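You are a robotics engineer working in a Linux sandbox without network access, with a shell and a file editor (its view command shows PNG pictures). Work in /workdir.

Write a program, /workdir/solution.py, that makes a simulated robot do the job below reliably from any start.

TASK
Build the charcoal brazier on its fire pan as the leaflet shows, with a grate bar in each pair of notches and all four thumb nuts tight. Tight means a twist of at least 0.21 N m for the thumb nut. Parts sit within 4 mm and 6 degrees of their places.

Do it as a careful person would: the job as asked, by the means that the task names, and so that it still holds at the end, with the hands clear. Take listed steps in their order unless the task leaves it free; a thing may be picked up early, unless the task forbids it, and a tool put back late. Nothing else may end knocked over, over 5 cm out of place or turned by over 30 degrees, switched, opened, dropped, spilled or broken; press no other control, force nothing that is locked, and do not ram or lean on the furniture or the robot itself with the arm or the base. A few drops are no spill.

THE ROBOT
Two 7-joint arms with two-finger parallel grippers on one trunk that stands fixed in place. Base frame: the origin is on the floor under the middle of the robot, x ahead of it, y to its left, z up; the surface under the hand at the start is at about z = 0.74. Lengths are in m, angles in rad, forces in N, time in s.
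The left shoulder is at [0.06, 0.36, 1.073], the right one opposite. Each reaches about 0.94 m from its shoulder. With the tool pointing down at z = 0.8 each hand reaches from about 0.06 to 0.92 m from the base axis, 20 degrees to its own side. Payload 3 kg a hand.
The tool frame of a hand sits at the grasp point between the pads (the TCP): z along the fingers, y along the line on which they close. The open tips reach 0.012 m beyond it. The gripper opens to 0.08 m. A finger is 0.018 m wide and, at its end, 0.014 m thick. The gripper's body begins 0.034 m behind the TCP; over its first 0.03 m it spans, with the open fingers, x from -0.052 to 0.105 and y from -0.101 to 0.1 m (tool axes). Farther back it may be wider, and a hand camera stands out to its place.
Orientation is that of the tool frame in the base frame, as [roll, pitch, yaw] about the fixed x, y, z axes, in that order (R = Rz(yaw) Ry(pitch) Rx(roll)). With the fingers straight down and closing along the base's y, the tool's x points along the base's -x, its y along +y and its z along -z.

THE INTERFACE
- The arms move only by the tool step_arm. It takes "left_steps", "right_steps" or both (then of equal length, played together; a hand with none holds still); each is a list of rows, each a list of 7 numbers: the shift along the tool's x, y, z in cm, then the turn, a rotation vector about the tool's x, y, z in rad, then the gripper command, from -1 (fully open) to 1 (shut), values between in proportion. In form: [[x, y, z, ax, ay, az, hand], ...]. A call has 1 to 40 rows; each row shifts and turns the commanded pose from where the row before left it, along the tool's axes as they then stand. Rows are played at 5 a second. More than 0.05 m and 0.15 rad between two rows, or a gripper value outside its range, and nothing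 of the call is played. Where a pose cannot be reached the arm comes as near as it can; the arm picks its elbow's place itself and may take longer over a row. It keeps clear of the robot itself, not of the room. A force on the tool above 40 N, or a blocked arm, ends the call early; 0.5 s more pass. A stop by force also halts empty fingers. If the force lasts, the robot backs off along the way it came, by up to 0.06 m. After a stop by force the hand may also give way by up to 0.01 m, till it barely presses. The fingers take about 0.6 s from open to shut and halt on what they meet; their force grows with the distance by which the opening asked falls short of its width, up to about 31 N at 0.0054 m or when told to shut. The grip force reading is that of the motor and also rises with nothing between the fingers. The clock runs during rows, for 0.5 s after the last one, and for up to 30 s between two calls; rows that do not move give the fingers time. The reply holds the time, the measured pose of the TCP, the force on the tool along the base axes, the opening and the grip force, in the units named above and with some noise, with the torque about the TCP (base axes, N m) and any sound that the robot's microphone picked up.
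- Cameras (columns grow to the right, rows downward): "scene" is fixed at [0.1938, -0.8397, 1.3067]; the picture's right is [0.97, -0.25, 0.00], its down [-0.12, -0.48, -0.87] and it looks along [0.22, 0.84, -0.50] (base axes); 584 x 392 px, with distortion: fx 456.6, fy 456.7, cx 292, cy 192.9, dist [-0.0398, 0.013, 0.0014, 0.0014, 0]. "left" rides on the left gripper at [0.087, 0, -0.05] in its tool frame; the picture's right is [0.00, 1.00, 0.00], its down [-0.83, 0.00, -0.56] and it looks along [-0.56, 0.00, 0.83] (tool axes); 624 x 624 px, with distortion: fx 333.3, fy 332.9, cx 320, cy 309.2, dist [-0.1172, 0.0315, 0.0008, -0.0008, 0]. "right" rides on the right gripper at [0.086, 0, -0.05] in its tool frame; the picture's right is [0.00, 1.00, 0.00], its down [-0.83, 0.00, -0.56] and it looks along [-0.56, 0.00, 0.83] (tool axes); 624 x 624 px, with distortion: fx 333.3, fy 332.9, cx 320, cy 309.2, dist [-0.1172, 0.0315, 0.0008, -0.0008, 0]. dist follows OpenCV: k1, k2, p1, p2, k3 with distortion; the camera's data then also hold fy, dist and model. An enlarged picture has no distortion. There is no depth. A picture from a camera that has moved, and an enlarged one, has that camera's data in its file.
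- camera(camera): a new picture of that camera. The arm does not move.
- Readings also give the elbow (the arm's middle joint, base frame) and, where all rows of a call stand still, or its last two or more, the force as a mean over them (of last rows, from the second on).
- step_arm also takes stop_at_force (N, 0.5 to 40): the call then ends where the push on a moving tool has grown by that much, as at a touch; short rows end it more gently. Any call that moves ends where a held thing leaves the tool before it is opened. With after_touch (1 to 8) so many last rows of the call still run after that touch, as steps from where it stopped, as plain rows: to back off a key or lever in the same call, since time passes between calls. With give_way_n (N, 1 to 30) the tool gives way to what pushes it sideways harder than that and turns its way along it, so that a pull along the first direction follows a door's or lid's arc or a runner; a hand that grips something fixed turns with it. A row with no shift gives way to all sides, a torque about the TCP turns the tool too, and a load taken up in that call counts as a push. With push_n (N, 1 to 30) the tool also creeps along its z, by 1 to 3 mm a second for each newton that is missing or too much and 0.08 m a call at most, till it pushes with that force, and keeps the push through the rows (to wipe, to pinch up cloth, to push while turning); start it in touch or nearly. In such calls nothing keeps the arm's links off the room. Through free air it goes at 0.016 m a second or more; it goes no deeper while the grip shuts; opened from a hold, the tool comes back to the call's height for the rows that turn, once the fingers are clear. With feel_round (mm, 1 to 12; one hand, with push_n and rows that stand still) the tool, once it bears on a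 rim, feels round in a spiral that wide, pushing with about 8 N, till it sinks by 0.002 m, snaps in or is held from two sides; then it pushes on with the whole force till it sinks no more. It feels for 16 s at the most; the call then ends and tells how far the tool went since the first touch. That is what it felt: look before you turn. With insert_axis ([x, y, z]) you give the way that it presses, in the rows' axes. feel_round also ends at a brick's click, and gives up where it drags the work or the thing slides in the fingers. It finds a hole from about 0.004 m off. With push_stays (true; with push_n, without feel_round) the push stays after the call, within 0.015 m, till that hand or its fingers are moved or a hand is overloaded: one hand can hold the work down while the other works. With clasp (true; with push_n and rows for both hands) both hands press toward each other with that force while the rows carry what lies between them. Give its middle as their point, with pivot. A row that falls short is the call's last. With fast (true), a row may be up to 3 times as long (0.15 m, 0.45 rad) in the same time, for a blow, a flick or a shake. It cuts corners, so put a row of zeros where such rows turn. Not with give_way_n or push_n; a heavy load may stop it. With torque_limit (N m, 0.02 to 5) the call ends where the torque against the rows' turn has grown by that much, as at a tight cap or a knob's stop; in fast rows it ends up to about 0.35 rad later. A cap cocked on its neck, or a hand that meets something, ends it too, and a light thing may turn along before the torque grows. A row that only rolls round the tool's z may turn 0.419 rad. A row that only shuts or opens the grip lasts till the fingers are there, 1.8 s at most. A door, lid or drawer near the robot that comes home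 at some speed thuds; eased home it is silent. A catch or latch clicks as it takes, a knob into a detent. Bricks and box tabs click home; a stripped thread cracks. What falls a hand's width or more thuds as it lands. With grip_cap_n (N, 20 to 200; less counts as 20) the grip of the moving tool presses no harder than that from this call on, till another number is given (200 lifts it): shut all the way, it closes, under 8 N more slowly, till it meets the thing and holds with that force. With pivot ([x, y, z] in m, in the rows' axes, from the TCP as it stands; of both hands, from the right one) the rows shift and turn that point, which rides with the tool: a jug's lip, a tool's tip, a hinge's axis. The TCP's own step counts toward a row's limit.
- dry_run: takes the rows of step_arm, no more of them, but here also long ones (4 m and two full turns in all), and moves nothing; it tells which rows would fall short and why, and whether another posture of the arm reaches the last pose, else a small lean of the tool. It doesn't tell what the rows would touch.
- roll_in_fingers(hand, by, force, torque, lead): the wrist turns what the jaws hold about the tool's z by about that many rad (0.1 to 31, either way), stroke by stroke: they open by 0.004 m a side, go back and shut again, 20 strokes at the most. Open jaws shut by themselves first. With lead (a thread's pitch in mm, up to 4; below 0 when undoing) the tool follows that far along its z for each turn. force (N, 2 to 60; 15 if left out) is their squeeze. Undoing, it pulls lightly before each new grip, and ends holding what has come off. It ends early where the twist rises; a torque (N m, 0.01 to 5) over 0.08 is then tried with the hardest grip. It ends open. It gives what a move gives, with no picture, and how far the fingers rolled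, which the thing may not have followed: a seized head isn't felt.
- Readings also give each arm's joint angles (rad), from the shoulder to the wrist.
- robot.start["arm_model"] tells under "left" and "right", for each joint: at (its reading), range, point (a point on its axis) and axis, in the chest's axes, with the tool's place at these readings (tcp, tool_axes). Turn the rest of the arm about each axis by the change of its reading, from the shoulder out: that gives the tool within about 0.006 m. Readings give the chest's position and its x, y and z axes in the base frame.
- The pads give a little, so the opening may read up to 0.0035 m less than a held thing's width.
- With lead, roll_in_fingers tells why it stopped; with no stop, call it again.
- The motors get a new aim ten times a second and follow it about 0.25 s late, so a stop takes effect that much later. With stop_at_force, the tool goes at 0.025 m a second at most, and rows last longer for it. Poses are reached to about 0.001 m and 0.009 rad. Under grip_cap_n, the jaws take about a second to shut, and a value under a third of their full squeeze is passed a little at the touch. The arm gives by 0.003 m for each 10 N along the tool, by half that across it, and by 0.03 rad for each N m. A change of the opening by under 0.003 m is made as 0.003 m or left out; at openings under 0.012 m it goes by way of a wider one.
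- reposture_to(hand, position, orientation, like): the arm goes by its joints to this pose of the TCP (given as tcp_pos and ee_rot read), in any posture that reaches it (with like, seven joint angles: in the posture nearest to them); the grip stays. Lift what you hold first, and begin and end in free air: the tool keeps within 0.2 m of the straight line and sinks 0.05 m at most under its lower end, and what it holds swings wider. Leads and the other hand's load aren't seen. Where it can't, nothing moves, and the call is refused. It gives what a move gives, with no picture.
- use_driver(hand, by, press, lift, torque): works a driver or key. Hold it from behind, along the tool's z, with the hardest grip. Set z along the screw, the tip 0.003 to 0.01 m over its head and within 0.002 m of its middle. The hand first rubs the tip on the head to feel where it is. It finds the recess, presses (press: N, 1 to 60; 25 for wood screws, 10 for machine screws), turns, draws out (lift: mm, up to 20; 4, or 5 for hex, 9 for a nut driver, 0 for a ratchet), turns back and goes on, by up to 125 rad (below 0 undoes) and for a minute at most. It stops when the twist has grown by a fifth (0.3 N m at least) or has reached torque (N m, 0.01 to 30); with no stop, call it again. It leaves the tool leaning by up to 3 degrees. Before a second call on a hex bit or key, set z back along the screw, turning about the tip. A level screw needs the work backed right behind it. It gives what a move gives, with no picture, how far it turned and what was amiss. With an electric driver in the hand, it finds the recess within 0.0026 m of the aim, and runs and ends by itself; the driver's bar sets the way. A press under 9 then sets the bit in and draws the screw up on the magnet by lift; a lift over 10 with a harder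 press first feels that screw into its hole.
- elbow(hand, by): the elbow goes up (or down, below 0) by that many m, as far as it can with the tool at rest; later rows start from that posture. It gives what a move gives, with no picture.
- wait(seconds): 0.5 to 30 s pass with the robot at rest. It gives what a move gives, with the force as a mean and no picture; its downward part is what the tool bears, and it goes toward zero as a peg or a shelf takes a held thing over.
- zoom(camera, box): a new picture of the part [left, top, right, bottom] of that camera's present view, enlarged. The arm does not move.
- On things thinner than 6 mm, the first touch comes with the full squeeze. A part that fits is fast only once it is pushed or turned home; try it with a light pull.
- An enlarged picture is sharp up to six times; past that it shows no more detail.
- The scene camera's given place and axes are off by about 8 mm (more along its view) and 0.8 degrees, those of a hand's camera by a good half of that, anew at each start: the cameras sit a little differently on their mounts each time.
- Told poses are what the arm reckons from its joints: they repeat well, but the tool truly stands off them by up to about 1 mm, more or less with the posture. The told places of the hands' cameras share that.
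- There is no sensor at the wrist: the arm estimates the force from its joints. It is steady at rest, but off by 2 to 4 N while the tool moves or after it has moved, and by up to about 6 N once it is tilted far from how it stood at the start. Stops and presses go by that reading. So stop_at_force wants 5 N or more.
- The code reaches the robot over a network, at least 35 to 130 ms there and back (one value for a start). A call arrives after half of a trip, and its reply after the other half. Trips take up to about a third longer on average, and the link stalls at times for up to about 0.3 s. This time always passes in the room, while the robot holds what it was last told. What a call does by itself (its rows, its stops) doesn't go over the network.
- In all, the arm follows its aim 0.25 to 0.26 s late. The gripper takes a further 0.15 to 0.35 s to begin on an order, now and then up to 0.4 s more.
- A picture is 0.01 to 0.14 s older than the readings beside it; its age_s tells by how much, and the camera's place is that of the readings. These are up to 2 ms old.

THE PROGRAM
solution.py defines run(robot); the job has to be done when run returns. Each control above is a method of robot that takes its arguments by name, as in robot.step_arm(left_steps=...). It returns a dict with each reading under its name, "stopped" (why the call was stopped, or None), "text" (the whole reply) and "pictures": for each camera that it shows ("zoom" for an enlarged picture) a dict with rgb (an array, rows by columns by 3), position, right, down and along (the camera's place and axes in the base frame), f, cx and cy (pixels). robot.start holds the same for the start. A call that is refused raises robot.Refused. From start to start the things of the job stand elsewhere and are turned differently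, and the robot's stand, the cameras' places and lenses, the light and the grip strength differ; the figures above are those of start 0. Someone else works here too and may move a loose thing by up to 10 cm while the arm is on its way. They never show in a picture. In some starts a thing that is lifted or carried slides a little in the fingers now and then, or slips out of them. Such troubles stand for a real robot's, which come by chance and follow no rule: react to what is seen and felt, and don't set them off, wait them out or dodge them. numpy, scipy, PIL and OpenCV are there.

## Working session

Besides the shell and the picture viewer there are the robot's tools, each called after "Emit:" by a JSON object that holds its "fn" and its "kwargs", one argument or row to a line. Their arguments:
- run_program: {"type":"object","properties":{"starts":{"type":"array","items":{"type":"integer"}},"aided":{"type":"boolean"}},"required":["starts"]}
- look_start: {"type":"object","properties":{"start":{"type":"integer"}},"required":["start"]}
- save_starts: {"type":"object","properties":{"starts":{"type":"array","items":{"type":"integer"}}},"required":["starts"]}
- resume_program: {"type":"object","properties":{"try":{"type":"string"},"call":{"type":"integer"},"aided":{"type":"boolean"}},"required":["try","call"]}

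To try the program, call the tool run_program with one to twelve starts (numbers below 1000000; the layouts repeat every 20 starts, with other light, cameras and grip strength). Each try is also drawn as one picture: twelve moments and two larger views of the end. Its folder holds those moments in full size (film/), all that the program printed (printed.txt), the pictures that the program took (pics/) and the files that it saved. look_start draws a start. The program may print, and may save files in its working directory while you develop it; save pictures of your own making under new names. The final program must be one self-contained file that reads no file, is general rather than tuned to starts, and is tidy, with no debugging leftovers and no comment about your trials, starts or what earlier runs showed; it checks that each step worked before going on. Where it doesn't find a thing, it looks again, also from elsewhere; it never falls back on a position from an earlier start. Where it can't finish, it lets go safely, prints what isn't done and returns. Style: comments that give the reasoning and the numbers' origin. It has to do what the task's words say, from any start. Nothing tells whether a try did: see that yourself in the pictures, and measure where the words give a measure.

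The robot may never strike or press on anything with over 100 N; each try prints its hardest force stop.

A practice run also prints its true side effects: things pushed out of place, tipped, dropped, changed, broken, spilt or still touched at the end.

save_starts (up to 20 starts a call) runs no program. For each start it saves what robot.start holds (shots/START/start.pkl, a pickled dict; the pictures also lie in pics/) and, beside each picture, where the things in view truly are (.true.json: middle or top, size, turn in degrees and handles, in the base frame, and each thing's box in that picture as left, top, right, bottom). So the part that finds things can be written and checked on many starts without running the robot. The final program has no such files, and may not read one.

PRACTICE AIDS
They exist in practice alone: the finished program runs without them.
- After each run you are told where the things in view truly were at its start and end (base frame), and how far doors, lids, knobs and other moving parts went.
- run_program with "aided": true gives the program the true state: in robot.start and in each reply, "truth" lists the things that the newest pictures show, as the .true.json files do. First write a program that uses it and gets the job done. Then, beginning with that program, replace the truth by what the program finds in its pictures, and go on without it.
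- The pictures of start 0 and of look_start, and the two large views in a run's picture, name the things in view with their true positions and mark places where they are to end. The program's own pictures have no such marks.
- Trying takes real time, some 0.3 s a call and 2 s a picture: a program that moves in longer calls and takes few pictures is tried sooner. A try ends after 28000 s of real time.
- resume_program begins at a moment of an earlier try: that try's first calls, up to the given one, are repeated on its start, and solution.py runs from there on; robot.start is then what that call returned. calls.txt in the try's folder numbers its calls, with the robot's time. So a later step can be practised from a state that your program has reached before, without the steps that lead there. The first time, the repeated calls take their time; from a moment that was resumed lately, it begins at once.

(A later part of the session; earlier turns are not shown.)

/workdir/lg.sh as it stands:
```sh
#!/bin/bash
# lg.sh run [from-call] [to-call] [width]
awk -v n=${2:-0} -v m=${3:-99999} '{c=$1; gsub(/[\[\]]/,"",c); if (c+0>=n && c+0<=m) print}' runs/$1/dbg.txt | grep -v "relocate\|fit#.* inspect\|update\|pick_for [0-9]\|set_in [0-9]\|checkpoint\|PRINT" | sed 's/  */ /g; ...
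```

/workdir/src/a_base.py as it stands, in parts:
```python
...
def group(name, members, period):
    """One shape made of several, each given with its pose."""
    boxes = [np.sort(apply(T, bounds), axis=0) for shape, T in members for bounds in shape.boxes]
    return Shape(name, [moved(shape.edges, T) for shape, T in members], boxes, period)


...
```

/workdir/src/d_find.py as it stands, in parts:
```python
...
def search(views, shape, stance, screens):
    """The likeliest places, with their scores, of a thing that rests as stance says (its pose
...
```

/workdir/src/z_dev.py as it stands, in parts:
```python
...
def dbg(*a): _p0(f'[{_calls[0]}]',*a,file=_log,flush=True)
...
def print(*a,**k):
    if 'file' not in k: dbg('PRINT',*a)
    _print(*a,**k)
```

Emit:
{"fn": "run_program", "kwargs": {
  "starts": [4,1,10,102,108,109,112,116,117,118,119],
  "aided": true
}}

```text
start 4: the program ran to its end; ended at 2105 s after 1185 calls; force stops 0; side effects: none; picture: runs/032_start4/film.png
truly, at the start (base frame, m): grooved post middle [0.312, -0.047, 0.785], turned 172.0 degrees; grate bar middle [0.223, 0.329, 0.748], turned -86.0 degrees; grooved post middle [0.261, -0.038, 0.785], turned 156.0 degrees; grate bar middle [0.281, 0.478, 0.748], turned -88.0 degrees; grooved post middle [0.249, 0.04, 0.785], turned 54.0 degrees; grate bar middle [0.335, 0.468, 0.748], turned -88.0 degrees; grooved post middle [0.417, -0.268, 0.785], turned -62.0 degrees; grate bar middle [0.38, 0.438, 0.748], turned -87.0 degrees; vented wind plate middle [0.508, -0.132, 0.791], turned -114.0 degrees; notched side plate middle [0.426, -0.095, 0.791], turned -114.0 degrees; top rail middle [0.435, 0.573, 0.744], turned -88.0 degrees; vented wind plate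 middle [0.549, -0.151, 0.791], turned -114.0 degrees; notched side plate middle [0.467, -0.114, 0.791], turned -114.0 degrees; top rail middle [0.637, 0.548, 0.744], turned -22.0 degrees; thumb nut middle [0.479, 0.374, 0.747], turned -45.0 degrees; thumb nut middle [0.33, -0.233, 0.747], turned -57.0 degrees
truly, at the end (base frame, m): grooved post middle [0.495, 0.044, 0.809], turned -179.0 degrees; grate bar middle [0.34, 0.16, 0.845], turned 90.0 degrees; grooved post middle [0.304, 0.045, 0.809], turned 179.0 degrees; grate bar middle [0.381, 0.16, 0.845], turned -90.0 degrees; grooved post middle [0.306, 0.275, 0.809], turned -1.0 degrees; grate bar middle [0.421, 0.16, 0.845], turned -90.0 degrees; grooved post middle [0.495, 0.275, 0.809], turned 0.0 degrees; grate bar middle [0.46, 0.16, 0.845], turned -90.0 degrees; vented wind plate middle [0.305, 0.159, 0.807], turned -90.0 degrees; notched side plate middle [0.401, 0.274, 0.807], turned 0.0 degrees; top rail middle [0.4, 0.045, 0.858], turned 0.0 degrees; vented wind plate middle [0.494, 0.16, 0.807], turned -90.0 degrees; notched side plate middle [0.4, 0.045, 0.807], turned 0.0 degrees; top rail middle [0.4, 0.274, 0.858], turned 0.0 degrees; thumb nut middle [0.495, 0.274, 0.869], turned -21.0 degrees; thumb nut middle [0.305, 0.275, 0.869], turned -31.0 degrees
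END 18

start 1: the program ran to its end; ended at 1859 s after 1348 calls; force stops 0; side effects: none; picture: runs/032_start1/film.png
truly, at the start (base frame, m): grooved post middle [0.4, -0.129, 0.785], turned -32.0 degrees; grate bar middle [0.293, 0.426, 0.748], turned -84.0 degrees; grooved post middle [0.393, -0.263, 0.785], turned 95.0 degrees; grate bar middle [0.338, 0.405, 0.748], turned -90.0 degrees; grooved post middle [0.406, -0.359, 0.785], turned -45.0 degrees; grate bar middle [0.387, 0.39, 0.748], turned 93.0 degrees; grooved post middle [0.313, -0.241, 0.785], turned -63.0 degrees; grate bar middle [0.43, 0.422, 0.748], turned -88.0 degrees; vented wind plate middle [0.556, -0.218, 0.791], turned -89.0 degrees; notched side plate middle [0.466, -0.219, 0.791], turned -89.0 degrees; top rail middle [0.478, 0.408, 0.744], turned -94.0 degrees; vented wind plate middle [0.601, -0.217, 0.791], turned -89.0 degrees; notched side plate middle [0.511, -0.218, 0.791], turned -89.0 degrees; top rail middle [0.654, 0.467, 0.744], turned 142.0 degrees; thumb nut middle [0.602, 0.273, 0.747], turned -60.0 degrees; thumb nut middle [0.601, 0.119, 0.747], turned -126.0 degrees
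truly, at the end (base frame, m): grooved post middle [0.546, 0.225, 0.809], turned 1.0 degrees; grate bar middle [0.43, 0.111, 0.845], turned -90.0 degrees; grooved post middle [0.546, -0.005, 0.809], turned 90.0 degrees; grate bar middle [0.297, 0.096, 0.748], turned -91.0 degrees; grooved post middle [0.354, -0.006, 0.809], turned 0.0 degrees; grate bar middle [0.47, 0.11, 0.845], turned 90.0 degrees; grooved post middle [0.356, 0.225, 0.809], turned 0.0 degrees; grate bar middle [0.51, 0.111, 0.845], turned -90.0 degrees; vented wind plate middle [0.355, 0.11, 0.807], turned -90.0 degrees; notched side plate middle [0.449, -0.006, 0.807], turned 180.0 degrees; top rail middle [0.478, 0.408, 0.744], turned -94.0 degrees; vented wind plate middle [0.546, 0.109, 0.807], turned -90.0 degrees; notched side plate middle [0.45, 0.225, 0.807], turned 0.0 degrees; top rail middle [0.654, 0.467, 0.744], turned 142.0 degrees; thumb nut middle [0.61, 0.342, 0.747], turned 164.0 degrees; thumb nut middle [0.327, -0.345, 0.747], turned -171.0 degrees
Setback: the grate bar is no longer where it was.
Setback: the grate bar slipped out of the fingers.
Setback: the grate bar slipped out of the fingers.
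Setback: the grate bar slipped out of the fingers.
Setback: no grate bar was found that can be taken.
Setback: no grate bar was found that can be taken.
Setback: no grate bar was found that can be taken.
Setback: no grate bar was found that can be taken.
Setback: no grate bar was found that can be taken.
Setback: no grate bar was found that can be taken.
Setback: no grate bar was found that can be taken.
Setback: no grate bar was found that can be taken.
FAILED
END 11

start 10: the program ran to its end; ended at 2302 s after 1211 calls; force stops 1, the hardest at 40 N; side effects: none; picture: runs/032_start10/film.png
truly, at the start (base frame, m): grooved post middle [0.408, -0.157, 0.785], turned -127.0 degrees; grate bar middle [0.299, 0.414, 0.748], turned -90.0 degrees; grooved post middle [0.399, -0.226, 0.785], turned -175.0 degrees; grate bar middle [0.346, 0.346, 0.748], turned -89.0 degrees; grooved post middle [0.373, -0.379, 0.785], turned -78.0 degrees; grate bar middle [0.388, 0.357, 0.748], turned -90.0 degrees; grooved post middle [0.608, -0.111, 0.785], turned 34.0 degrees; grate bar middle [0.422, 0.39, 0.748], turned -91.0 degrees; vented wind plate middle [0.578, -0.258, 0.791], turned -98.0 degrees; notched side plate middle [0.489, -0.245, 0.791], turned -98.0 degrees; top rail middle [0.476, 0.367, 0.744], turned -88.0 degrees; vented wind plate middle [0.623, -0.264, 0.791], turned -98.0 degrees; notched side plate middle [0.533, -0.252, 0.791], turned -98.0 degrees; top rail middle [0.559, 0.365, 0.744], turned -95.0 degrees; thumb nut middle [0.606, -0.014, 0.747], turned 82.0 degrees; thumb nut middle [0.414, -0.305, 0.747], turned 161.0 degrees
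truly, at the end (base frame, m): grooved post middle [0.544, 0.174, 0.809], turned -89.0 degrees; grate bar middle [0.389, 0.059, 0.845], turned 90.0 degrees; grooved post middle [0.544, -0.055, 0.809], turned -92.0 degrees; grate bar middle [0.509, 0.06, 0.845], turned -90.0 degrees; grooved post middle [0.354, -0.055, 0.809], turned -1.0 degrees; grate bar middle [0.429, 0.06, 0.845], turned -90.0 degrees; grooved post middle [0.354, 0.174, 0.809], turned 1.0 degrees; grate bar middle [0.469, 0.06, 0.845], turned -90.0 degrees; vented wind plate middle [0.544, 0.06, 0.807], turned -90.0 degrees; notched side plate middle [0.449, 0.174, 0.807], turned 0.0 degrees; top rail middle [0.449, -0.055, 0.858], turned -180.0 degrees; vented wind plate middle [0.354, 0.06, 0.807], turned -90.0 degrees; notched side plate middle [0.449, -0.055, 0.807], turned -179.0 degrees; top rail middle [0.449, 0.174, 0.858], turned 0.0 degrees; thumb nut middle [0.354, 0.175, 0.869], turned -44.0 degrees; thumb nut middle [0.354, -0.055, 0.869], turned -149.0 degrees
Setback: the top rail slipped out of the fingers.
END 18

start 102: the program ran to its end; ended at 2764 s after 1689 calls; force stops 0; side effects: none; picture: runs/032_start102/film.png
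truly, at the start (base frame, m): grooved post middle [0.337, -0.088, 0.785], turned -106.0 degrees; grate bar middle [0.35, 0.335, 0.748], turned -92.0 degrees; grooved post middle [0.413, -0.272, 0.785], turned 150.0 degrees; grate bar middle [0.388, 0.31, 0.748], turned -90.0 degrees; grooved post middle [0.41, -0.398, 0.785], turned -93.0 degrees; grate bar middle [0.435, 0.292, 0.748], turned -95.0 degrees; grooved post middle [0.412, -0.331, 0.785], turned -23.0 degrees; grate bar middle [0.497, 0.341, 0.748], turned -93.0 degrees; vented wind plate middle [0.587, -0.276, 0.791], turned -80.0 degrees; notched side plate middle [0.499, -0.292, 0.791], turned -80.0 degrees; top rail middle [0.547, 0.311, 0.744], turned -91.0 degrees; vented wind plate middle [0.632, -0.268, 0.791], turned -80.0 degrees; notched side plate middle [0.543, -0.284, 0.791], turned -80.0 degrees; top rail middle [0.617, 0.414, 0.744], turned -86.0 degrees; thumb nut middle [0.787, 0.329, 0.747], turned -12.0 degrees; thumb nut middle [0.531, -0.16, 0.747], turned 148.0 degrees
truly, at the end (base frame, m): grooved post middle [0.403, -0.105, 0.809], turned -89.0 degrees; grate bar middle [0.439, 0.01, 0.845], turned -90.0 degrees; grooved post middle [0.594, 0.124, 0.809], turned 179.0 degrees; grate bar middle [0.479, 0.01, 0.845], turned -90.0 degrees; grooved post middle [0.593, -0.106, 0.809], turned 0.0 degrees; grate bar middle [0.519, 0.009, 0.845], turned -90.0 degrees; grooved post middle [0.404, 0.125, 0.809], turned -1.0 degrees; grate bar middle [0.559, 0.008, 0.845], turned -90.0 degrees; vented wind plate middle [0.593, 0.008, 0.807], turned -90.0 degrees; notched side plate middle [0.499, 0.125, 0.807], turned 0.0 degrees; top rail middle [0.499, -0.105, 0.858], turned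 180.0 degrees; vented wind plate middle [0.403, 0.01, 0.807], turned -90.0 degrees; notched side plate middle [0.498, -0.106, 0.807], turned 180.0 degrees; top rail middle [0.498, 0.124, 0.858], turned -1.0 degrees; thumb nut middle [0.593, -0.106, 0.869], turned -32.0 degrees; thumb nut middle [0.403, -0.105, 0.869], turned 109.0 degrees
Setback: the post slipped out of the fingers.
Setback: the notched side plate has slid in the fingers.
Setback: no notched side plate was found that can be taken.
Setback: no notched side plate was found that can be taken.
Setback: the grate bar is no longer where it was.
Setback: the right arm was stopped: stopped in row 18 (right hand): the force on the tool changed by as much as was asked.
Setback: the thumb nut slipped out of the fingers.
END 18

start 108: the program ran to its end; ended at 1986 s after 1095 calls; force stops 0; side effects: none; picture: runs/032_start108/film.png
truly, at the start (base frame, m): grooved post middle [0.415, -0.207, 0.785], turned 125.0 degrees; grate bar middle [0.339, 0.314, 0.748], turned -89.0 degrees; grooved post middle [0.434, -0.459, 0.785], turned 117.0 degrees; grate bar middle [0.381, 0.329, 0.748], turned -90.0 degrees; grooved post middle [0.461, -0.377, 0.785], turned 169.0 degrees; grate bar middle [0.42, 0.348, 0.748], turned -90.0 degrees; grooved post middle [0.327, -0.305, 0.785], turned 152.0 degrees; grate bar middle [0.476, 0.295, 0.748], turned -93.0 degrees; vented wind plate middle [0.6, -0.297, 0.791], turned -89.0 degrees; notched side plate middle [0.51, -0.298, 0.791], turned -89.0 degrees; top rail middle [0.555, 0.346, 0.744], turned -77.0 degrees; vented wind plate middle [0.645, -0.296, 0.791], turned -89.0 degrees; notched side plate middle [0.555, -0.297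, 0.791], turned -89.0 degrees; top rail middle [0.801, 0.316, 0.744], turned -166.0 degrees; thumb nut middle [0.672, 0.18, 0.747], turned 148.0 degrees; thumb nut middle [0.358, -0.17, 0.747], turned -39.0 degrees
truly, at the end (base frame, m): grooved post middle [0.594, 0.126, 0.809], turned 90.0 degrees; grate bar middle [0.48, 0.011, 0.845], turned -90.0 degrees; grooved post middle [0.595, -0.105, 0.809], turned 179.0 degrees; grate bar middle [0.44, 0.01, 0.845], turned -90.0 degrees; grooved post middle [0.405, -0.106, 0.809], turned -90.0 degrees; grate bar middle [0.519, 0.01, 0.845], turned -90.0 degrees; grooved post middle [0.405, 0.125, 0.809], turned 180.0 degrees; grate bar middle [0.56, 0.01, 0.845], turned -90.0 degrees; vented wind plate middle [0.595, 0.011, 0.807], turned -90.0 degrees; notched side plate middle [0.5, 0.126, 0.807], turned 0.0 degrees; top rail middle [0.499, 0.125, 0.858], turned 0.0 degrees; vented wind plate middle [0.405, 0.011, 0.807], turned -90.0 degrees; notched side plate middle [0.5, -0.105, 0.807], turned -180.0 degrees; top rail middle [0.5, -0.105, 0.858], turned 0.0 degrees; thumb nut middle [0.595, 0.125, 0.869], turned 148.0 degrees; thumb nut middle [0.405, -0.105, 0.869], turned -13.0 degrees
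END 18

start 109: the program ran to its end; ended at 2768 s after 1590 calls; force stops 0; side effects: none; picture: runs/032_start109/film.png
truly, at the start (base frame, m): grooved post middle [0.447, -0.385, 0.785], turned 76.0 degrees; grate bar middle [0.285, 0.333, 0.748], turned -89.0 degrees; grooved post middle [0.509, -0.446, 0.785], turned 139.0 degrees; grate bar middle [0.331, 0.285, 0.748], turned -94.0 degrees; grooved post middle [0.36, -0.237, 0.785], turned -110.0 degrees; grate bar middle [0.383, 0.331, 0.748], turned -89.0 degrees; grooved post middle [0.375, -0.289, 0.785], turned -157.0 degrees; grate bar middle [0.427, 0.324, 0.748], turned -90.0 degrees; vented wind plate middle [0.584, -0.275, 0.791], turned -88.0 degrees; notched side plate middle [0.494, -0.277, 0.791], turned -88.0 degrees; top rail middle [0.498, 0.337, 0.744], turned -89.0 degrees; vented wind plate middle [0.629, -0.273, 0.791], turned -88.0 degrees; notched side plate middle [0.539, -0.276, 0.791], turned -88.0 degrees; top rail middle [0.557, 0.34, 0.744], turned -88.0 degrees; thumb nut middle [0.666, 0.156, 0.747], turned 89.0 degrees; thumb nut middle [0.337, -0.374, 0.747], turned 153.0 degrees
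truly, at the end (base frame, m): grooved post middle [0.544, -0.105, 0.809], turned 90.0 degrees; grate bar middle [0.389, 0.011, 0.845], turned -90.0 degrees; grooved post middle [0.355, 0.126, 0.809], turned -179.0 degrees; grate bar middle [0.51, 0.01, 0.845], turned -90.0 degrees; grooved post middle [0.354, -0.105, 0.809], turned 90.0 degrees; grate bar middle [0.47, 0.01, 0.845], turned -90.0 degrees; grooved post middle [0.545, 0.125, 0.809], turned -90.0 degrees; grate bar middle [0.43, 0.011, 0.845], turned -90.0 degrees; vented wind plate middle [0.545, 0.01, 0.807], turned -90.0 degrees; notched side plate middle [0.45, 0.125, 0.807], turned 0.0 degrees; top rail middle [0.449, 0.125, 0.858], turned 0.0 degrees; vented wind plate middle [0.355, 0.01, 0.807], turned -91.0 degrees; notched side plate middle [0.449, -0.105, 0.807], turned 180.0 degrees; top rail middle [0.449, -0.105, 0.858], turned 180.0 degrees; thumb nut middle [0.545, 0.125, 0.869], turned 23.0 degrees; thumb nut middle [0.544, -0.105, 0.869], turned 155.0 degrees
Setback: the post slipped out of the fingers.
Setback: the post slipped out of the fingers.
Setback: the post slipped out of the fingers.
Setback: the post slipped out of the fingers.
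Setback: the grate bar slipped out of the fingers.
Setback: the top rail slipped out of the fingers.
END 18

start 112: the program ran to its end; ended at 1532 s after 1113 calls; force stops 0; side effects: none; picture: runs/032_start112/film.png
truly, at the start (base frame, m): grooved post middle [0.472, -0.288, 0.785], turned -109.0 degrees; grate bar middle [0.225, 0.456, 0.748], turned -82.0 degrees; grooved post middle [0.293, -0.071, 0.785], turned 17.0 degrees; grate bar middle [0.294, 0.483, 0.748], turned -90.0 degrees; grooved post middle [0.422, -0.306, 0.785], turned -170.0 degrees; grate bar middle [0.336, 0.476, 0.748], turned -87.0 degrees; grooved post middle [0.347, -0.344, 0.785], turned 27.0 degrees; grate bar middle [0.386, 0.47, 0.748], turned -86.0 degrees; vented wind plate middle [0.55, -0.166, 0.791], turned -107.0 degrees; notched side plate middle [0.464, -0.14, 0.791], turned -107.0 degrees; top rail middle [0.437, 0.46, 0.744], turned -90.0 degrees; vented wind plate middle [0.594, -0.179, 0.791], turned -107.0 degrees; notched side plate middle [0.507, -0.153, 0.791], turned -107.0 degrees; top rail middle [0.598, 0.536, 0.744], turned -160.0 degrees; thumb nut middle [0.596, 0.291, 0.747], turned -62.0 degrees; thumb nut middle [0.238, 0.063, 0.747], turned 170.0 degrees
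truly, at the end (base frame, m): grooved post middle [0.305, 0.275, 0.809], turned -90.0 degrees; grate bar middle [0.225, 0.456, 0.748], turned -82.0 degrees; grooved post middle [0.495, 0.275, 0.809], turned -1.0 degrees; grate bar middle [0.294, 0.483, 0.748], turned -90.0 degrees; grooved post middle [0.495, 0.044, 0.809], turned -89.0 degrees; grate bar middle [0.336, 0.476, 0.748], turned -87.0 degrees; grooved post middle [0.305, 0.046, 0.809], turned 90.0 degrees; grate bar middle [0.386, 0.47, 0.748], turned -86.0 degrees; vented wind plate middle [0.495, 0.16, 0.807], turned -90.0 degrees; notched side plate middle [0.405, -0.066, 0.741], turned -103.0 degrees; top rail middle [0.437, 0.46, 0.744], turned -90.0 degrees; vented wind plate middle [0.305, 0.161, 0.807], turned -90.0 degrees; notched side plate middle [0.497, -0.15, 0.791], turned -107.0 degrees; top rail middle [0.598, 0.536, 0.744], turned -160.0 degrees; thumb nut middle [0.596, 0.291, 0.747], turned -62.0 degrees; thumb nut middle [0.64, -0.363, 0.747], turned -147.0 degrees
Setback: the post slipped out of the fingers.
Setback: the notched side plate slipped out of the fingers.
Setback: the notched side plate has slid in the fingers.
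Setback: the notched side plate has slid in the fingers.
Setback: the notched side plate slipped out of the fingers.
Setback: no notched side plate was found that can be taken.
Setback: no notched side plate was found that can be taken.
Setback: no notched side plate was found that can be taken.
Setback: no notched side plate was found that can be taken.
FAILED
END 6

start 116: the program ran to its end; ended at 1541 s after 1193 calls; force stops 0; side effects: none; picture: runs/032_start116/film.png
truly, at the start (base frame, m): grooved post middle [0.6, 0.076, 0.785], turned -141.0 degrees; grate bar middle [0.241, 0.418, 0.748], turned -84.0 degrees; grooved post middle [0.244, -0.144, 0.785], turned 134.0 degrees; grate bar middle [0.299, 0.411, 0.748], turned -91.0 degrees; grooved post middle [0.349, -0.217, 0.785], turned 86.0 degrees; grate bar middle [0.34, 0.429, 0.748], turned -93.0 degrees; grooved post middle [0.657, -0.188, 0.785], turned -163.0 degrees; grate bar middle [0.384, 0.41, 0.748], turned -90.0 degrees; vented wind plate middle [0.519, -0.181, 0.791], turned -83.0 degrees; notched side plate middle [0.429, -0.192, 0.791], turned -83.0 degrees; top rail middle [0.436, 0.427, 0.744], turned -94.0 degrees; vented wind plate middle [0.563, -0.175, 0.791], turned -83.0 degrees; notched side plate middle [0.474, -0.186, 0.791], turned -83.0 degrees; top rail middle [0.579, 0.476, 0.744], turned -149.0 degrees; thumb nut middle [0.61, 0.146, 0.747], turned -22.0 degrees; thumb nut middle [0.374, -0.064, 0.747], turned -95.0 degrees
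truly, at the end (base frame, m): grooved post middle [0.496, -0.005, 0.809], turned -180.0 degrees; grate bar middle [0.241, 0.418, 0.748], turned -84.0 degrees; grooved post middle [0.496, 0.224, 0.809], turned 180.0 degrees; grate bar middle [0.299, 0.411, 0.748], turned -91.0 degrees; grooved post middle [0.305, -0.004, 0.809], turned 90.0 degrees; grate bar middle [0.34, 0.429, 0.748], turned -93.0 degrees; grooved post middle [0.304, 0.226, 0.809], turned -90.0 degrees; grate bar middle [0.384, 0.41, 0.748], turned -90.0 degrees; vented wind plate middle [0.526, -0.18, 0.791], turned -83.0 degrees; notched side plate middle [0.433, -0.192, 0.791], turned -83.0 degrees; top rail middle [0.436, 0.427, 0.744], turned -94.0 degrees; vented wind plate middle [0.567, -0.175, 0.791], turned -83.0 degrees; notched side plate middle [0.477, -0.186, 0.791], turned -83.0 degrees; top rail middle [0.579, 0.476, 0.744], turned -149.0 degrees; thumb nut middle [0.61, 0.146, 0.747], turned -22.0 degrees; thumb nut middle [0.609, -0.386, 0.747], turned -140.0 degrees
Setback: the vented wind plate has slid in the fingers.
Setback: the vented wind plate has slid in the fingers.
Setback: the vented wind plate has slid in the fingers.
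Setback: the vented wind plate has slid in the fingers.
Setback: the vented wind plate has slid in the fingers.
Setback: the vented wind plate has slid in the fingers.
Setback: the vented wind plate has slid in the fingers.
Setback: the vented wind plate has slid in the fingers.
FAILED
END 4

start 117: the program ran to its end; ended at 1005 s after 650 calls; force stops 0; side effects: brazier post on the floor; picture: runs/032_start117/film.png
truly, at the start (base frame, m): grooved post middle [0.382, -0.113, 0.785], turned 47.0 degrees; grate bar middle [0.28, 0.444, 0.748], turned -94.0 degrees; grooved post middle [0.271, -0.027, 0.785], turned 37.0 degrees; grate bar middle [0.336, 0.452, 0.748], turned -95.0 degrees; grooved post middle [0.576, -0.057, 0.785], turned 152.0 degrees; grate bar middle [0.397, 0.387, 0.748], turned -90.0 degrees; grooved post middle [0.364, -0.374, 0.785], turned 149.0 degrees; grate bar middle [0.444, 0.393, 0.748], turned -90.0 degrees; vented wind plate middle [0.556, -0.212, 0.791], turned -105.0 degrees; notched side plate middle [0.469, -0.188, 0.791], turned -105.0 degrees; top rail middle [0.487, 0.41, 0.744], turned -90.0 degrees; vented wind plate middle [0.599, -0.224, 0.791], turned -105.0 degrees; notched side plate middle [0.512, -0.2, 0.791], turned -105.0 degrees; top rail middle [0.742, 0.433, 0.744], turned -131.0 degrees; thumb nut middle [0.667, 0.075, 0.747], turned -85.0 degrees; thumb nut middle [0.277, 0.151, 0.747], turned -163.0 degrees
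truly, at the end (base frame, m): grooved post middle [0.546, 0.225, 0.809], turned 90.0 degrees; grate bar middle [0.28, 0.444, 0.748], turned -94.0 degrees; grooved post middle [0.356, 0.225, 0.809], turned 90.0 degrees; grate bar middle [0.336, 0.452, 0.748], turned -95.0 degrees; grooved post middle [0.545, -0.006, 0.809], turned 90.0 degrees; grate bar middle [0.397, 0.387, 0.748], turned -90.0 degrees; grate bar middle [0.444, 0.393, 0.748], turned -90.0 degrees; vented wind plate middle [0.556, -0.212, 0.791], turned -105.0 degrees; notched side plate middle [0.469, -0.188, 0.791], turned -105.0 degrees; top rail middle [0.487, 0.41, 0.744], turned -90.0 degrees; vented wind plate middle [0.599, -0.224, 0.791], turned -105.0 degrees; notched side plate middle [0.512, -0.2, 0.791], turned -105.0 degrees; top rail middle [0.742, 0.433, 0.744], turned -131.0 degrees; thumb nut middle [0.667, 0.075, 0.747], turned -85.0 degrees; thumb nut middle [0.277, 0.151, 0.747], turned -163.0 degrees; thumb nut middle [0.61, 0.358, 0.747], turned -31.0 degrees
Setback: the post slipped out of the fingers.
Setback: no post was found that can be taken.
Setback: no post was found that can be taken.
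Setback: the fallen post is no longer where it was.
Setback: no post was found that can be taken.
Setback: no post was found that can be taken.
Setback: the fallen post is no longer where it was.
Setback: no post was found that can be taken.
FAILED
END 3

start 118: the program ran to its end; ended at 1992 s after 1109 calls; force stops 0; side effects: none; picture: runs/032_start118/film.png
truly, at the start (base frame, m): grooved post middle [0.559, -0.343, 0.785], turned -85.0 degrees; grate bar middle [0.288, 0.413, 0.748], turned -90.0 degrees; grooved post middle [0.3, 0.061, 0.785], turned 156.0 degrees; grate bar middle [0.344, 0.439, 0.748], turned -87.0 degrees; grooved post middle [0.34, -0.193, 0.785], turned -53.0 degrees; grate bar middle [0.391, 0.413, 0.748], turned -93.0 degrees; grooved post middle [0.64, -0.052, 0.785], turned 54.0 degrees; grate bar middle [0.434, 0.41, 0.748], turned -90.0 degrees; vented wind plate middle [0.516, -0.146, 0.791], turned -102.0 degrees; notched side plate middle [0.428, -0.127, 0.791], turned -102.0 degrees; top rail middle [0.487, 0.412, 0.744], turned -83.0 degrees; vented wind plate middle [0.56, -0.155, 0.791], turned -102.0 degrees; notched side plate middle [0.472, -0.136, 0.791], turned -102.0 degrees; top rail middle [0.564, 0.413, 0.744], turned -87.0 degrees; thumb nut middle [0.623, 0.446, 0.747], turned -7.0 degrees; thumb nut middle [0.404, -0.291, 0.747], turned -113.0 degrees
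truly, at the end (base frame, m): grooved post middle [0.354, 0.226, 0.809], turned -92.0 degrees; grate bar middle [0.389, 0.109, 0.845], turned 90.0 degrees; grooved post middle [0.544, -0.005, 0.809], turned 88.0 degrees; grate bar middle [0.428, 0.11, 0.845], turned -90.0 degrees; grooved post middle [0.545, 0.225, 0.809], turned 0.0 degrees; grate bar middle [0.469, 0.11, 0.845], turned -90.0 degrees; grooved post middle [0.353, -0.004, 0.809], turned 3.0 degrees; grate bar middle [0.509, 0.109, 0.845], turned -90.0 degrees; vented wind plate middle [0.545, 0.109, 0.807], turned -90.0 degrees; notched side plate middle [0.449, 0.226, 0.807], turned 0.0 degrees; top rail middle [0.448, -0.005, 0.858], turned 0.0 degrees; vented wind plate middle [0.353, 0.111, 0.807], turned -90.0 degrees; notched side plate middle [0.448, -0.004, 0.807], turned 0.0 degrees; top rail middle [0.449, 0.226, 0.858], turned 0.0 degrees; thumb nut middle [0.544, 0.225, 0.869], turned -47.0 degrees; thumb nut middle [0.354, 0.225, 0.869], turned -88.0 degrees
END 18

start 119: the program ran to its end; ended at 2117 s after 1090 calls; force stops 0; side effects: none; picture: runs/032_start119/film.png
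truly, at the start (base frame, m): grooved post middle [0.598, 0.063, 0.785], turned 37.0 degrees; grate bar middle [0.277, 0.267, 0.748], turned -88.0 degrees; grooved post middle [0.413, -0.451, 0.785], turned -49.0 degrees; grate bar middle [0.322, 0.298, 0.748], turned 92.0 degrees; grooved post middle [0.627, -0.219, 0.785], turned 150.0 degrees; grate bar middle [0.37, 0.322, 0.748], turned -93.0 degrees; grooved post middle [0.621, -0.404, 0.785], turned 11.0 degrees; grate bar middle [0.426, 0.33, 0.748], turned -87.0 degrees; vented wind plate middle [0.49, -0.275, 0.791], turned -69.0 degrees; notched side plate middle [0.406, -0.308, 0.791], turned -69.0 degrees; top rail middle [0.498, 0.327, 0.744], turned -91.0 degrees; vented wind plate middle [0.531, -0.259, 0.791], turned -69.0 degrees; notched side plate middle [0.448, -0.292, 0.791], turned -69.0 degrees; top rail middle [0.563, 0.323, 0.744], turned -86.0 degrees; thumb nut middle [0.605, -0.088, 0.747], turned -164.0 degrees; thumb nut middle [0.296, -0.157, 0.747], turned 33.0 degrees
truly, at the end (base frame, m): grooved post middle [0.353, -0.106, 0.809], turned 0.0 degrees; grate bar middle [0.509, 0.01, 0.845], turned -90.0 degrees; grooved post middle [0.545, -0.106, 0.809], turned 0.0 degrees; grate bar middle [0.469, 0.01, 0.845], turned 90.0 degrees; grooved post middle [0.354, 0.124, 0.809], turned 178.0 degrees; grate bar middle [0.429, 0.009, 0.845], turned -90.0 degrees; grooved post middle [0.544, 0.124, 0.809], turned 0.0 degrees; grate bar middle [0.389, 0.009, 0.845], turned -90.0 degrees; vented wind plate middle [0.353, 0.01, 0.807], turned -90.0 degrees; notched side plate middle [0.449, -0.106, 0.807], turned -180.0 degrees; top rail middle [0.448, 0.125, 0.858], turned 0.0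 degrees; vented wind plate middle [0.544, 0.01, 0.807], turned -90.0 degrees; notched side plate middle [0.449, 0.124, 0.807], turned 0.0 degrees; top rail middle [0.448, -0.106, 0.858], turned -180.0 degrees; thumb nut middle [0.354, 0.124, 0.869], turned 142.0 degrees; thumb nut middle [0.354, -0.106, 0.869], turned 62.0 degrees
END 18
```

```bash
cd /workdir && ./lg.sh 032_start116 330 620 150 | grep -v "unwind\|detours\|measure_pan\|inspect\|find_plates\|dry" | head -44; echo; ./lg.sh 032_start112 500 1000 150 | awk '/take .*notched/{f=1} f' | grep -v "unwind\|measure_pan\|inspect\|find_plates\|dry" | head -50
```

```text
[359] take right vented wind plate [517.9 -179.9 97.3] w 0.0022 g 34.7 F [-1.3 0.1 -0.3]
[362] true in hand [16.5 -0.2 -38.1] tilt 0
[364] fit#53 held 0.50 [18.2 -39.6] -> [20.7 0.2 -39.1 -0.3 2.8 -0. ]
[364] fit#54 held 0.39 [18.2 -39.6] -> [21.7 -0.3 -46. -0.6 7.1 -0.1]
[364] set_in TROUBLE the vented wind plate has slid in the fingers
[369] lower 5.7 [] [0.7 -0.3 5.7 0.2 -0. 0. ] [-3.8 -0.3 2. ]
[371] set_down [517.9 -179.9 791. 97.3 0. 0. ]
[474] take right vented wind plate [562.6 -174.1 97.2] w 0.0022 g 35.0 F [-1. 1.5 -0.1]
[477] true in hand [16. -1.1 -38.2] tilt 0
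[479] fit#77 held 0.52 [17.6 -39.2] -> [20.4 0.3 -38. -0.2 2.3 -0. ]
[479] fit#78 held 0.41 [17.6 -39.2] -> [22. -0.1 -44.2 -0.5 6.4 -0. ]
[479] set_in TROUBLE the vented wind plate has slid in the fingers
[484] lower 5.3 [] [-0.8 -0.9 5.3 0.1 0.1 -0.1] [-3. 0.4 1.4]
[486] set_down [562.6 -174.1 791. 97.2 0. 0. ]
[589] take right vented wind plate [517.6 -179.4 97.6] w 0.0025 g 34.8 F [-0.4 2.1 -0.7]
[592] true in hand [16. -0.7 -37.5] tilt 1
[594] fit#101 held 0.52 [18. -39.] -> [21.5 1.1 -34.4 0. 0.5 -0. ]
[594] fit#102 held 0.36 [18. -39.] -> [23.6 0.4 -43.8 -0.5 6.2 -0. ]
[594] set_in TROUBLE the vented wind plate has slid in the fingers
[599] lower 5.4 [] [0.8 -0.1 5.4 -0.3 0.1 0.2] [-0.1 1.9 2.8]
[601] set_down [517.6 -179.4 791. 97.6 0. 0. ]

[556] take right notched side plate [507.9 -154.1 73.2] w 0.0024 g 27.3 F [-0.7 -0.5 -1.1]
[556] detours [[[550.0, -24.0], [551.0, 344.0]]] 4
[560] step_arm right p [0.5092 -0.1527 0.9601] F [-1.3, 0.4, 0.2] w 0.0 | the held thing left the tool; the commanded pose is now the measured one
[560] set_in TROUBLE the notched side plate slipped out of the fingers
[663] take right notched side plate [511.2 -153.5 73.3] w 0.0024 g 26.9 F [-0.7 -0.3 -2.8]
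[663] detours [[[550.0, 342.0]]] 4
[668] true in hand [0.1 -0.1 -46.2] tilt 1
[670] fit#114 held 0.76 [-2.6 -39. ] -> [-0.3 0.8 -43.9 -0.5 -2.7 0. ]
[670] fit#115 held 0.75 [-2.6 -39. ] -> [-4.4 1.4 -52.5 -0.1 3.3 -0. ]
[670] set_in TROUBLE the notched side plate has slid in the fingers
[670] detours [[[553.0, 346.0]]] 4
[673] detours [[[553.0, 346.0]]] 4
[679] lower 16.7 [] [0.6 -0.6 16.7 -0.1 0. -0. ] [-1.5 0.7 0.7]
[681] lower -1.4 [] [0.6 -0.9 -1.4 -0.1 0. -0. ] [-1.3 -0.9 1.3]
[683] set_down [511.2 -153.5 791. 73.3 0. 0. ]
[786] take right notched side plate [458.1 -139.2 73.4] w 0.0024 g 26.9 F [-1.3 0.2 -1.7]
[786] detours [[[550.0, -25.0], [551.0, 343.0]]] 4
[791] true in hand [-0.9 -0.6 -45.1] tilt 0
[793] fit#138 held 0.75 [-2.4 -39.5] -> [-1. 0.7 -44.8 -0.2 -0.3 0. ]
[793] fit#139 held 0.76 [-2.4 -39.5] -> [0.2 0.5 -43.2 -0.4 -2.4 0. ]
[793] set_in TROUBLE the notched side plate has slid in the fingers
[793] detours [[[553.0, 345.0], [552.0, -23.0]]] 4
[796] detours [[[553.0, 345.0], [552.0, -23.0]]] 4
[800] step_arm right p [0.4478 -0.0522 0.9987] F [-0.6, 0.9, 0.1] w 0.0 | heard: thud stopped in row 13 (right hand): the held thing left the tool; th
[800] set_down TROUBLE the notched side plate slipped out of the fingers
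[801] step_arm right p [0.4476 -0.052 0.999 ] F [-0.6, 0.4, 0.2] w 0.0101 | heard: thud
[878] pick_for TROUBLE no notched side plate was found that can be taken
[955] pick_for TROUBLE no notched side plate was found that can be taken
```

```bash
cd /workdir && cat > tmp/sl.py <<'E'
import glob,re,numpy as np
G={'post':(0,-40),'vented':(18,-38),'notched':(-2,-38),'grate':(35,-7),'top':(14,-10.5),'thumb':(0,-8)}
n={}
for f in sorted(glob.glob('runs/0[23]*/dbg.txt')):
    cur=None
    for l in open(f):
        m=re.search(r'\] take (left|right) (\w+)',l)
        if m: cur=m.group(2); seen=[]; n[cur]=n.get(cur,0)+1
        if 'TROUBLE' in l and 'slipped' in l and re.search(r'\] (take|set_in|set_down) ',l): print(f[5:-8],l.split()[0],'DROP',l.split()[1],l.split('the ')[1][:7]); cur=None
        m=re.search(r'true in hand \[(.*?)\] tilt (\w+)',l)
        if m and cur in G:
            v=np.array(m.group(1).split(),float); d=np.array([v[0]-G[cur][0],v[2]-G[cur][1]]); t=m.group(2)
            if (abs(d[0])>3.2 or abs(d[1])>2.5 or (t!='None' and int(t)>1)) and not any(np.abs(d-s).max()<1.5 for s in seen): seen.append(d); print(f[5:-8],l.split()[0],cur,d.round(1),'tilt',t)
print(n)
E
./py tmp/sl.py | awk '{k=$1; $1=""; if(k!=p) printf "\n%s:",k; printf "%s;",$0; p=k}' | sed 's/  */ /g; s/_start/_/'
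```

```text
022_0: [194] DROP take post sl; [355] vented [-5.1 0.8] tilt 0; [377] vented [-9. -5.4] tilt 7; [506] vented [7.4 7.7] tilt 15; [545] vented [-9.8 1.2] tilt 4; [616] vented [-14.1 1.5] tilt 0; [638] vented [-31.1 5.5] tilt 27;
022_1: [397] notched [-3.8 0.9] tilt 0; [419] notched [-32.1 23.1] tilt 55;
022_11: [193] DROP take post sl; [340] post [-0.7 -3.1] tilt 1; [516] notched [2.4 2.6] tilt 0; [532] notched [7.1 3. ] tilt 6; [554] notched [22.4 8.9] tilt 33;
022_12: [355] vented [-3.7 2. ] tilt 0; [396] notched [0.5 3. ] tilt 0;
022_13: [387] vented [0.4 1.9] tilt 3;
022_3: [365] vented [-3.3 0.3] tilt 1;
022_4: [306] vented [-3.4 1.2] tilt 0; [322] vented [-1.4 2.7] tilt 2; [350] vented [-3.1 3.2] tilt 0; [461] vented [-3.4 1.9] tilt 0;
022_6: [143] post [0.7 2.8] tilt 0; [231] DROP take post sl; [279] post [1. 3.3] tilt 1;
023_0: [355] vented [-6.8 1.7] tilt 0;
025_6: [298] post [0.4 3.1] tilt 1; [481] post [1.1 2.6] tilt 0;
026_0: [171] post [-1.7 -3.4] tilt 0; [693] DROP set_down grate b;
026_1: [424] vented [ 0.2 -12.5] tilt 0;
026_11: [751] grate [ 1.6 -1.3] tilt 2; [799] top [ 0.4 -2.3] tilt 2; [857] top [-0.3 -3.9] tilt 3; [861] DROP set_in top rai; [925] thumb [-0.6 3.2] tilt 0;
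026_13: [285] post [0.3 2.7] tilt 0; [608] grate [1.1 3.4] tilt 0; [857] grate [ -0.5 -51.9] tilt 0; [1036] thumb [0.5 3.1] tilt 1;
026_14: [635] grate [0.7 2.7] tilt 0; [683] grate [0.7 2.9] tilt 0;
026_6: [151] post [-0.1 2.8] tilt 0; [193] post [0.6 2.7] tilt 1; [253] post [-0.9 3.5] tilt 0; [319] post [1.6 3.1] tilt 0; [589] vented [1.1 2.9] tilt 0; [643] notched [0.1 2.7] tilt 0; [733] notched [-0.7 2.7] tilt 0; [786] grate [0.9 3.9] tilt 0; [834] grate [0.6 3.4] tilt 0; [981] grate [0.9 1. ] tilt 2; [1057] top [-0.8 2.9] tilt 0; [1259] thumb [0. 4.2] tilt 0;
029_0: [967] grate [ -1.4 -52.6] tilt 0; [1330] DROP set_in thumb n; [1395] thumb [2.4 0.8] tilt 180;
030_1: [192] DROP take post sl; [383] DROP set_in post sl;
030_10: [723] grate [ 0.8 -53.2] tilt 0;
030_11: [295] DROP set_down post sl; [517] vented [-1.2 -5. ] tilt 3; [714] grate [-0.8 -1.5] tilt 2; [809] grate [ -0.3 -52.1] tilt 0; [927] grate [ 0.5 -1.7] tilt 2; [1164] DROP set_in top rai; [1227] top [-0.2 0.6] tilt 180; [1506] DROP take thumb n;
030_5: [462] notched [-4. -0.6] tilt 1; [576] grate [-1.2 -2.7] tilt 2; [892] DROP set_in thumb n;
030_7: [574] grate [-1.4 -2. ] tilt 2; [821] top [ 0.3 -1.8] tilt 2; [982] DROP set_in thumb n; [1046] DROP set_in thumb n; [1108] DROP take thumb n;
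031_5: [1284] DROP take upturne;
032_1: [619] grate [ 0.5 -3.3] tilt 3; [801] DROP set_in grate b; [867] DROP set_down grate b; [933] DROP set_in grate b; [1000] grate [0.2 0. ] tilt 90;
032_10: [846] DROP take top rai;
032_102: [178] DROP set_in post sl; [595] notched [-0.4 -3.7] tilt 0; [1097] grate [-1.2 -1.9] tilt 3; [1251] top [-1.6 -3.4] tilt 2; [1590] DROP set_in thumb n;
032_109: [176] DROP take post sl; [244] DROP set_in post sl; [397] DROP take post sl; [549] DROP set_in post sl; [637] post [-0.4 0.5] tilt 180; [1023] DROP take grate b; [1219] DROP set_in top rai;
032_112: [231] DROP set_in post sl; [560] DROP set_in notched; [668] notched [ 2.1 -8.2] tilt 1; [791] notched [ 1.1 -7.1] tilt 0; [800] DROP set_down notched;
032_117: [308] DROP set_in post sl;
{'thumb':: 142, 'post': 159, 'vented': 79, 'notched': 56, 'grate': 135, 'top': 48, 'fallen': 7, 'upturned': 1};
```

```bash
cd /workdir && ./lg.sh 032_start102 400 1100 150 | awk '/take .*notched/{f=1} f' | grep -v "unwind\|measure_pan\|inspect None\|dry" | head -36; grep update runs/032_start102/dbg.txt | cut -c1-110 | sed -n 3,6p
```

```text
[592] take right notched side plate [498.3 -292.6 100.1] w 0.0024 g 25.1 F [-0.8 -0.2 -1.9]
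[592] detours [[[345.0, -174.0], [346.0, 194.0]]] 4
[595] true in hand [-2.4 0.1 -41.7] tilt 0
[597] fit#92 held 0.78 [-2.4 -38.8] -> [-1.1 1.2 -43.4 0.1 0.2 0. ]
[597] fit#93 held 0.68 [-2.4 -38.8] -> [-0.3 1.2 -42.4 0.1 -0.8 -0. ]
[597] set_in TROUBLE the notched side plate has slid in the fingers
[597] detours [[[348.0, 196.0], [348.0, -172.0]]] 4
[598] detours [[[348.0, 196.0], [348.0, -172.0]]] 4
[602] lower 22.4 [] [0.3 0.3 22.4 -0.4 0.2 -0. ] [0.3 0. -0.4]
[604] lower 22.5 [] [-0.2 -0.4 22.5 0.1 -0. -0. ] [0. -0.9 1.6]
[606] lower 22.2 [] [-0.1 -1.1 22.2 0.1 -0. -0. ] [-1. 0.5 2.1]
[608] lower 22.2 [] [-0.4 -0.1 22.2 0.1 -0. -0. ] [1.5 -0.2 0.5]
[610] set_down [498.3 -292.6 791. 100.1 0. 0. ]
[646] fit#98 find_plates rack 0.18 [-0.1 -6.4 0. -0.8 0. 0. ]
[656] inspect [0.7 -0. -0. -1.2 0. 0. ]
[664] inspect [0.3 -0. -0. -1.8 0. 0. ]
[672] inspect [0.5 -0.1 -0. 0.6 0. 0. ]
[680] inspect [0.7 0.1 0. 0.9 0. 0. ]
[713] take right notched side plate [490.7 -293.5 100. ] w 0.0024 g 24.8 F [0.7 0.4 -1.1]
[713] detours [[[345.0, -174.0], [346.0, 194.0]]] 4
[716] true in hand [-2.6 0. -38.5] tilt 0
[718] fit#116 held 0.75 [-2.5 -39.2] -> [-2.9 1. -40.1 -0. 1.7 -0. ]
[718] fit#117 held 0.75 [-2.5 -39.2] -> [-5.3 0.9 -44.4 -0.1 4.7 -0. ]
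[718] detours [] 0
[737] probe 0 75.2 [0.5 0.7 0.4]
[739] lower 0.4 [] [-0. -0.4 0.4 -0.1 0. -0.2] [0.6 -0.6 1.6]
[749] inspect [-1.4 0.4 0.2 -0. 0. 0. ]
[750] pick_for TROUBLE no notched side plate was found that can be taken
[785] fit#124 find_plates rack 0.24 [0.4 -2.6 0. 1.1 0. 0. ]
[795] inspect [0.2 0. -0. -1.4 0. 0. ]
[803] inspect [-0.4 0.3 0.1 -1. 0. 0. ]
[811] inspect [0.1 -0.2 0.1 0.7 0. 0. ]
[819] inspect [0.2 0.2 -0. 1. 0. 0. ]
[827] pick_for TROUBLE no notched side plate was found that can be taken
[862] fit#139 find_plates rack 0.28 [-0.2 -6.4 0. 0. 0. 0. ]
[872] inspect [0.4 0.2 -0. -1.2 0. 0. ]
[646] update [('notched', 491, -293), ('top rai', 547, 310), ('top rai', 617, 413), ('grate b', 435, 290), ('g
[785] update [('top rai', 617, 413), ('top rai', 547, 310), ('grate b', 435, 290), ('grate b', 388, 309), ('gr
[862] update [('notched', 527, -288), ('top rai', 617, 412), ('top rai', 547, 310), ('grate b', 496, 340), ('g
[1018] update [('top rai', 617, 413), ('top rai', 547, 310), ('grate b', 435, 291), ('grate b', 388, 309), ('g
```

```bash
cd /workdir && ./lg.sh 032_start117 290 470 170 | grep -v "unwind\|measure_pan\|inspect None\|find_plates" | head -14; grep update runs/032_start117/dbg.txt | grep -o "^\[[0-9]*\]\|('fallen[^)]*)" | tr '\n' ' '; echo; echo; ./lg.sh 032_start1 780 1090 150 | grep -v "unwind\|measure_pan\|inspect\|find_plates\|true in\|held 0\|dry" | head -34; grep "update" runs/032_start1/dbg.txt | tail -1; echo; ./lg.sh 032_start109 160 640 150 | grep "take \|left the tool\|set_down" | cut -c1-100
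```

```text
[306] take right post [363.9 -374.7 59.2] w 0.026 g 35.1 F [0.1 0.4 -1.9]
[306] detours [] 0
[308] step_arm right p [0.2986 -0.0739 1.0024] F [-0.5, 0.8, 1.5] w 0.0 | heard: thud stopped in row 14 (right hand): the held thing left the tool; the commanded pose is 
[308] set_in TROUBLE the post slipped out of the fingers
[309] step_arm right p [0.2987 -0.0739 1.0023] F [-0.6, 0.8, 1.6] w 0.0099 | heard: thud
[354] pick_for TROUBLE no post was found that can be taken
[400] shunt False fallen post [724.2 -29.9 753. 87.6 0. 0. ]
[400] shunt False fallen post [724.2 -29.9 753. -92.4 0. 0. ]
[400] shunt False fallen post [724.2 -29.9 753. -92.4 0. 0. ]
[400] stand_up False [724.2 -29.9 753. -92.4 0. 0. ]
[400] push False [724.2 -29.9 753. -92.4 0. 0. ]
[400] pick_for TROUBLE no post was found that can be taken
[455] take TROUBLE the fallen post is no longer where it was
[455] shunt TROUBLE the fallen post is no longer where it was
[135] [344] [390] ('fallen ', 724, -30) [436] ('fallen ', 337, 524) [491] [537] [583] ('fallen ', 337, 524) [635] 

[796] take left grate bar [408.8 378.3 -88.1] w 0.0099 g 21.9 F [0.9 -0.3 -2.7]
[796] detours [[[298.0, 330.0]]] 3
[801] step_arm left p [0.2991 0.1467 0.9048] F [0.4, 0.6, 0.5] w 0.0 | heard: thud stopped in row 14 (left hand): the held thing left the tool; the co
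[801] set_in TROUBLE the grate bar slipped out of the fingers
[863] step_arm right p [0.2922 0.4275 0.7598] F [-0.1, 1.0, 1.6] w 0.0224 | the right wrist leant on something, up to 12 N
[864] step_arm right p [0.2923 0.4265 0.7581] F [1.0, 1.6, 2.3] w 0.0099 | the right wrist leant on something, up to 12 N
[865] step_arm right p [0.2927 0.4263 0.7824] F [-0.2, 0.8, -2.2] w 0.0099 | the right wrist leant on something, up to 7 N
[865] take right grate bar [293.8 426.7 96.3] w 0.0099 g 21.4 F [-0.2 0.8 -2.2]
[865] detours [[[299.0, -74.0]]] 4
[867] step_arm right p [0.293 0.4259 0.8668] F [-0.1, 2.4, 0.0] w 0.0 | the held thing left the tool; the commanded pose is now the measured one
[867] set_down TROUBLE the grate bar slipped out of the fingers
[867] shunt TROUBLE the grate bar slipped out of the fingers
[867] pick_for TROUBLE the grate bar slipped out of the fingers
[931] take right grate bar [313.4 427. 96.8] w 0.0099 g 21.9 F [-0.1 -0.1 -2.3]
[931] detours [] 0
[933] step_arm right p [0.3139 0.3267 0.9064] F [0.4, -0.1, 0.7] w 0.0 | heard: thud the held thing left the tool; the commanded pose is now the measu
[933] set_in TROUBLE the grate bar slipped out of the fingers
[997] take right grate bar [308.2 416. 94.8] w 0.0099 g 22.2 F [-0.9 0.6 -1.7]
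[997] detours [] 0
[1002] detours [] 0
[1017] probe 0 5.2 [0. 0.2 -1.7]
[1018] lower -0.1 [] [0.6 0.4 -0.1 -0. -0.3 -0.1] [0.2 0.5 -0.3]
[1029] shunt False grate bar [296.5 96.4 748. 89. 0. 0. ]
[1029] push False [296.5 96.4 748. 89. 0. 0. ]
[1029] pick_for TROUBLE no grate bar was found that can be taken
[1074] shunt False grate bar [296. 96.6 748. 89. 0. 0. ]
[1074] push False [296. 96.6 748. 89. 0. 0. ]
[1074] pick_for TROUBLE no grate bar was found that can be taken
[1334] update [('top rai', 653, 467), ('top rai', 476, 409), ('grate b', 296, 96), ('thumb n', 327, -345), ('thumb n', 580, 402), ('thumb n', 292, -136), ('thumb n', 608, 343)] 13s

[176] step_arm left p [0.3607 -0.2364 0.8499] F [0.3, 0.6, -1.4] w 0.0 | the held thing left the too
[176] take TROUBLE the post slipped out of the fingers
[242] take left post [362. -235.4 -110.1] w 0.0259 g 32.1 F [1.6 0.5 -2.7]
[244] step_arm left p [0.6026 0.0771 1.0041] F [0.8, -0.1, -0.9] w 0.0 | heard: thud stopped in row 
[309] take left post [376.2 -289.4 -157.2] w 0.0259 g 32.2 F [0.6 1. -1.4]
[355] take right post [509.3 -446.9 48.4] w 0.0259 g 31.7 F [-1.5 0.7 -2.6]
[397] step_arm right p [0.4474 -0.3861 0.8506] F [-1.6, -1.0, -1.6] w 0.0 | the held thing left the 
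[397] take TROUBLE the post slipped out of the fingers
[463] take right post [450.1 -387.7 76.1] w 0.0259 g 32.0 F [-2.2 -1.1 -3.2]
[503] take left fallen post [636.3 -16.3 -42.3] w 0.0259 g 31.6 F [0.7 0.9 -2.3]
[509] set_down [640. 374.2 753. -45. 0. 0. ]
[522] take left fallen post [640.4 374.9 -44.7] w 0.0259 g 31.7 F [-2.4 1.1 -0.5]
[528] set_down [670. 404.2 785. -45. -90. 0. ]
[547] take left post [670.7 404.2 -44.9] w 0.0259 g 32.2 F [0.7 0. -2.3]
[549] step_arm left p [0.67 0.4042 0.946 ] F [1.0, 1.3, -1.0] w 0.0 | the held thing left the tool; 
[609] take left fallen post [603.2 416.7 -6.1] w 0.0259 g 32.0 F [-0.2 0.6 0.3]
[615] set_down [670. 434.2 785. -45. -90. 0. ]
[634] take left post [663.3 439.9 -44.9] w 0.0259 g 32.3 F [1.7 1.4 -2. ]
```

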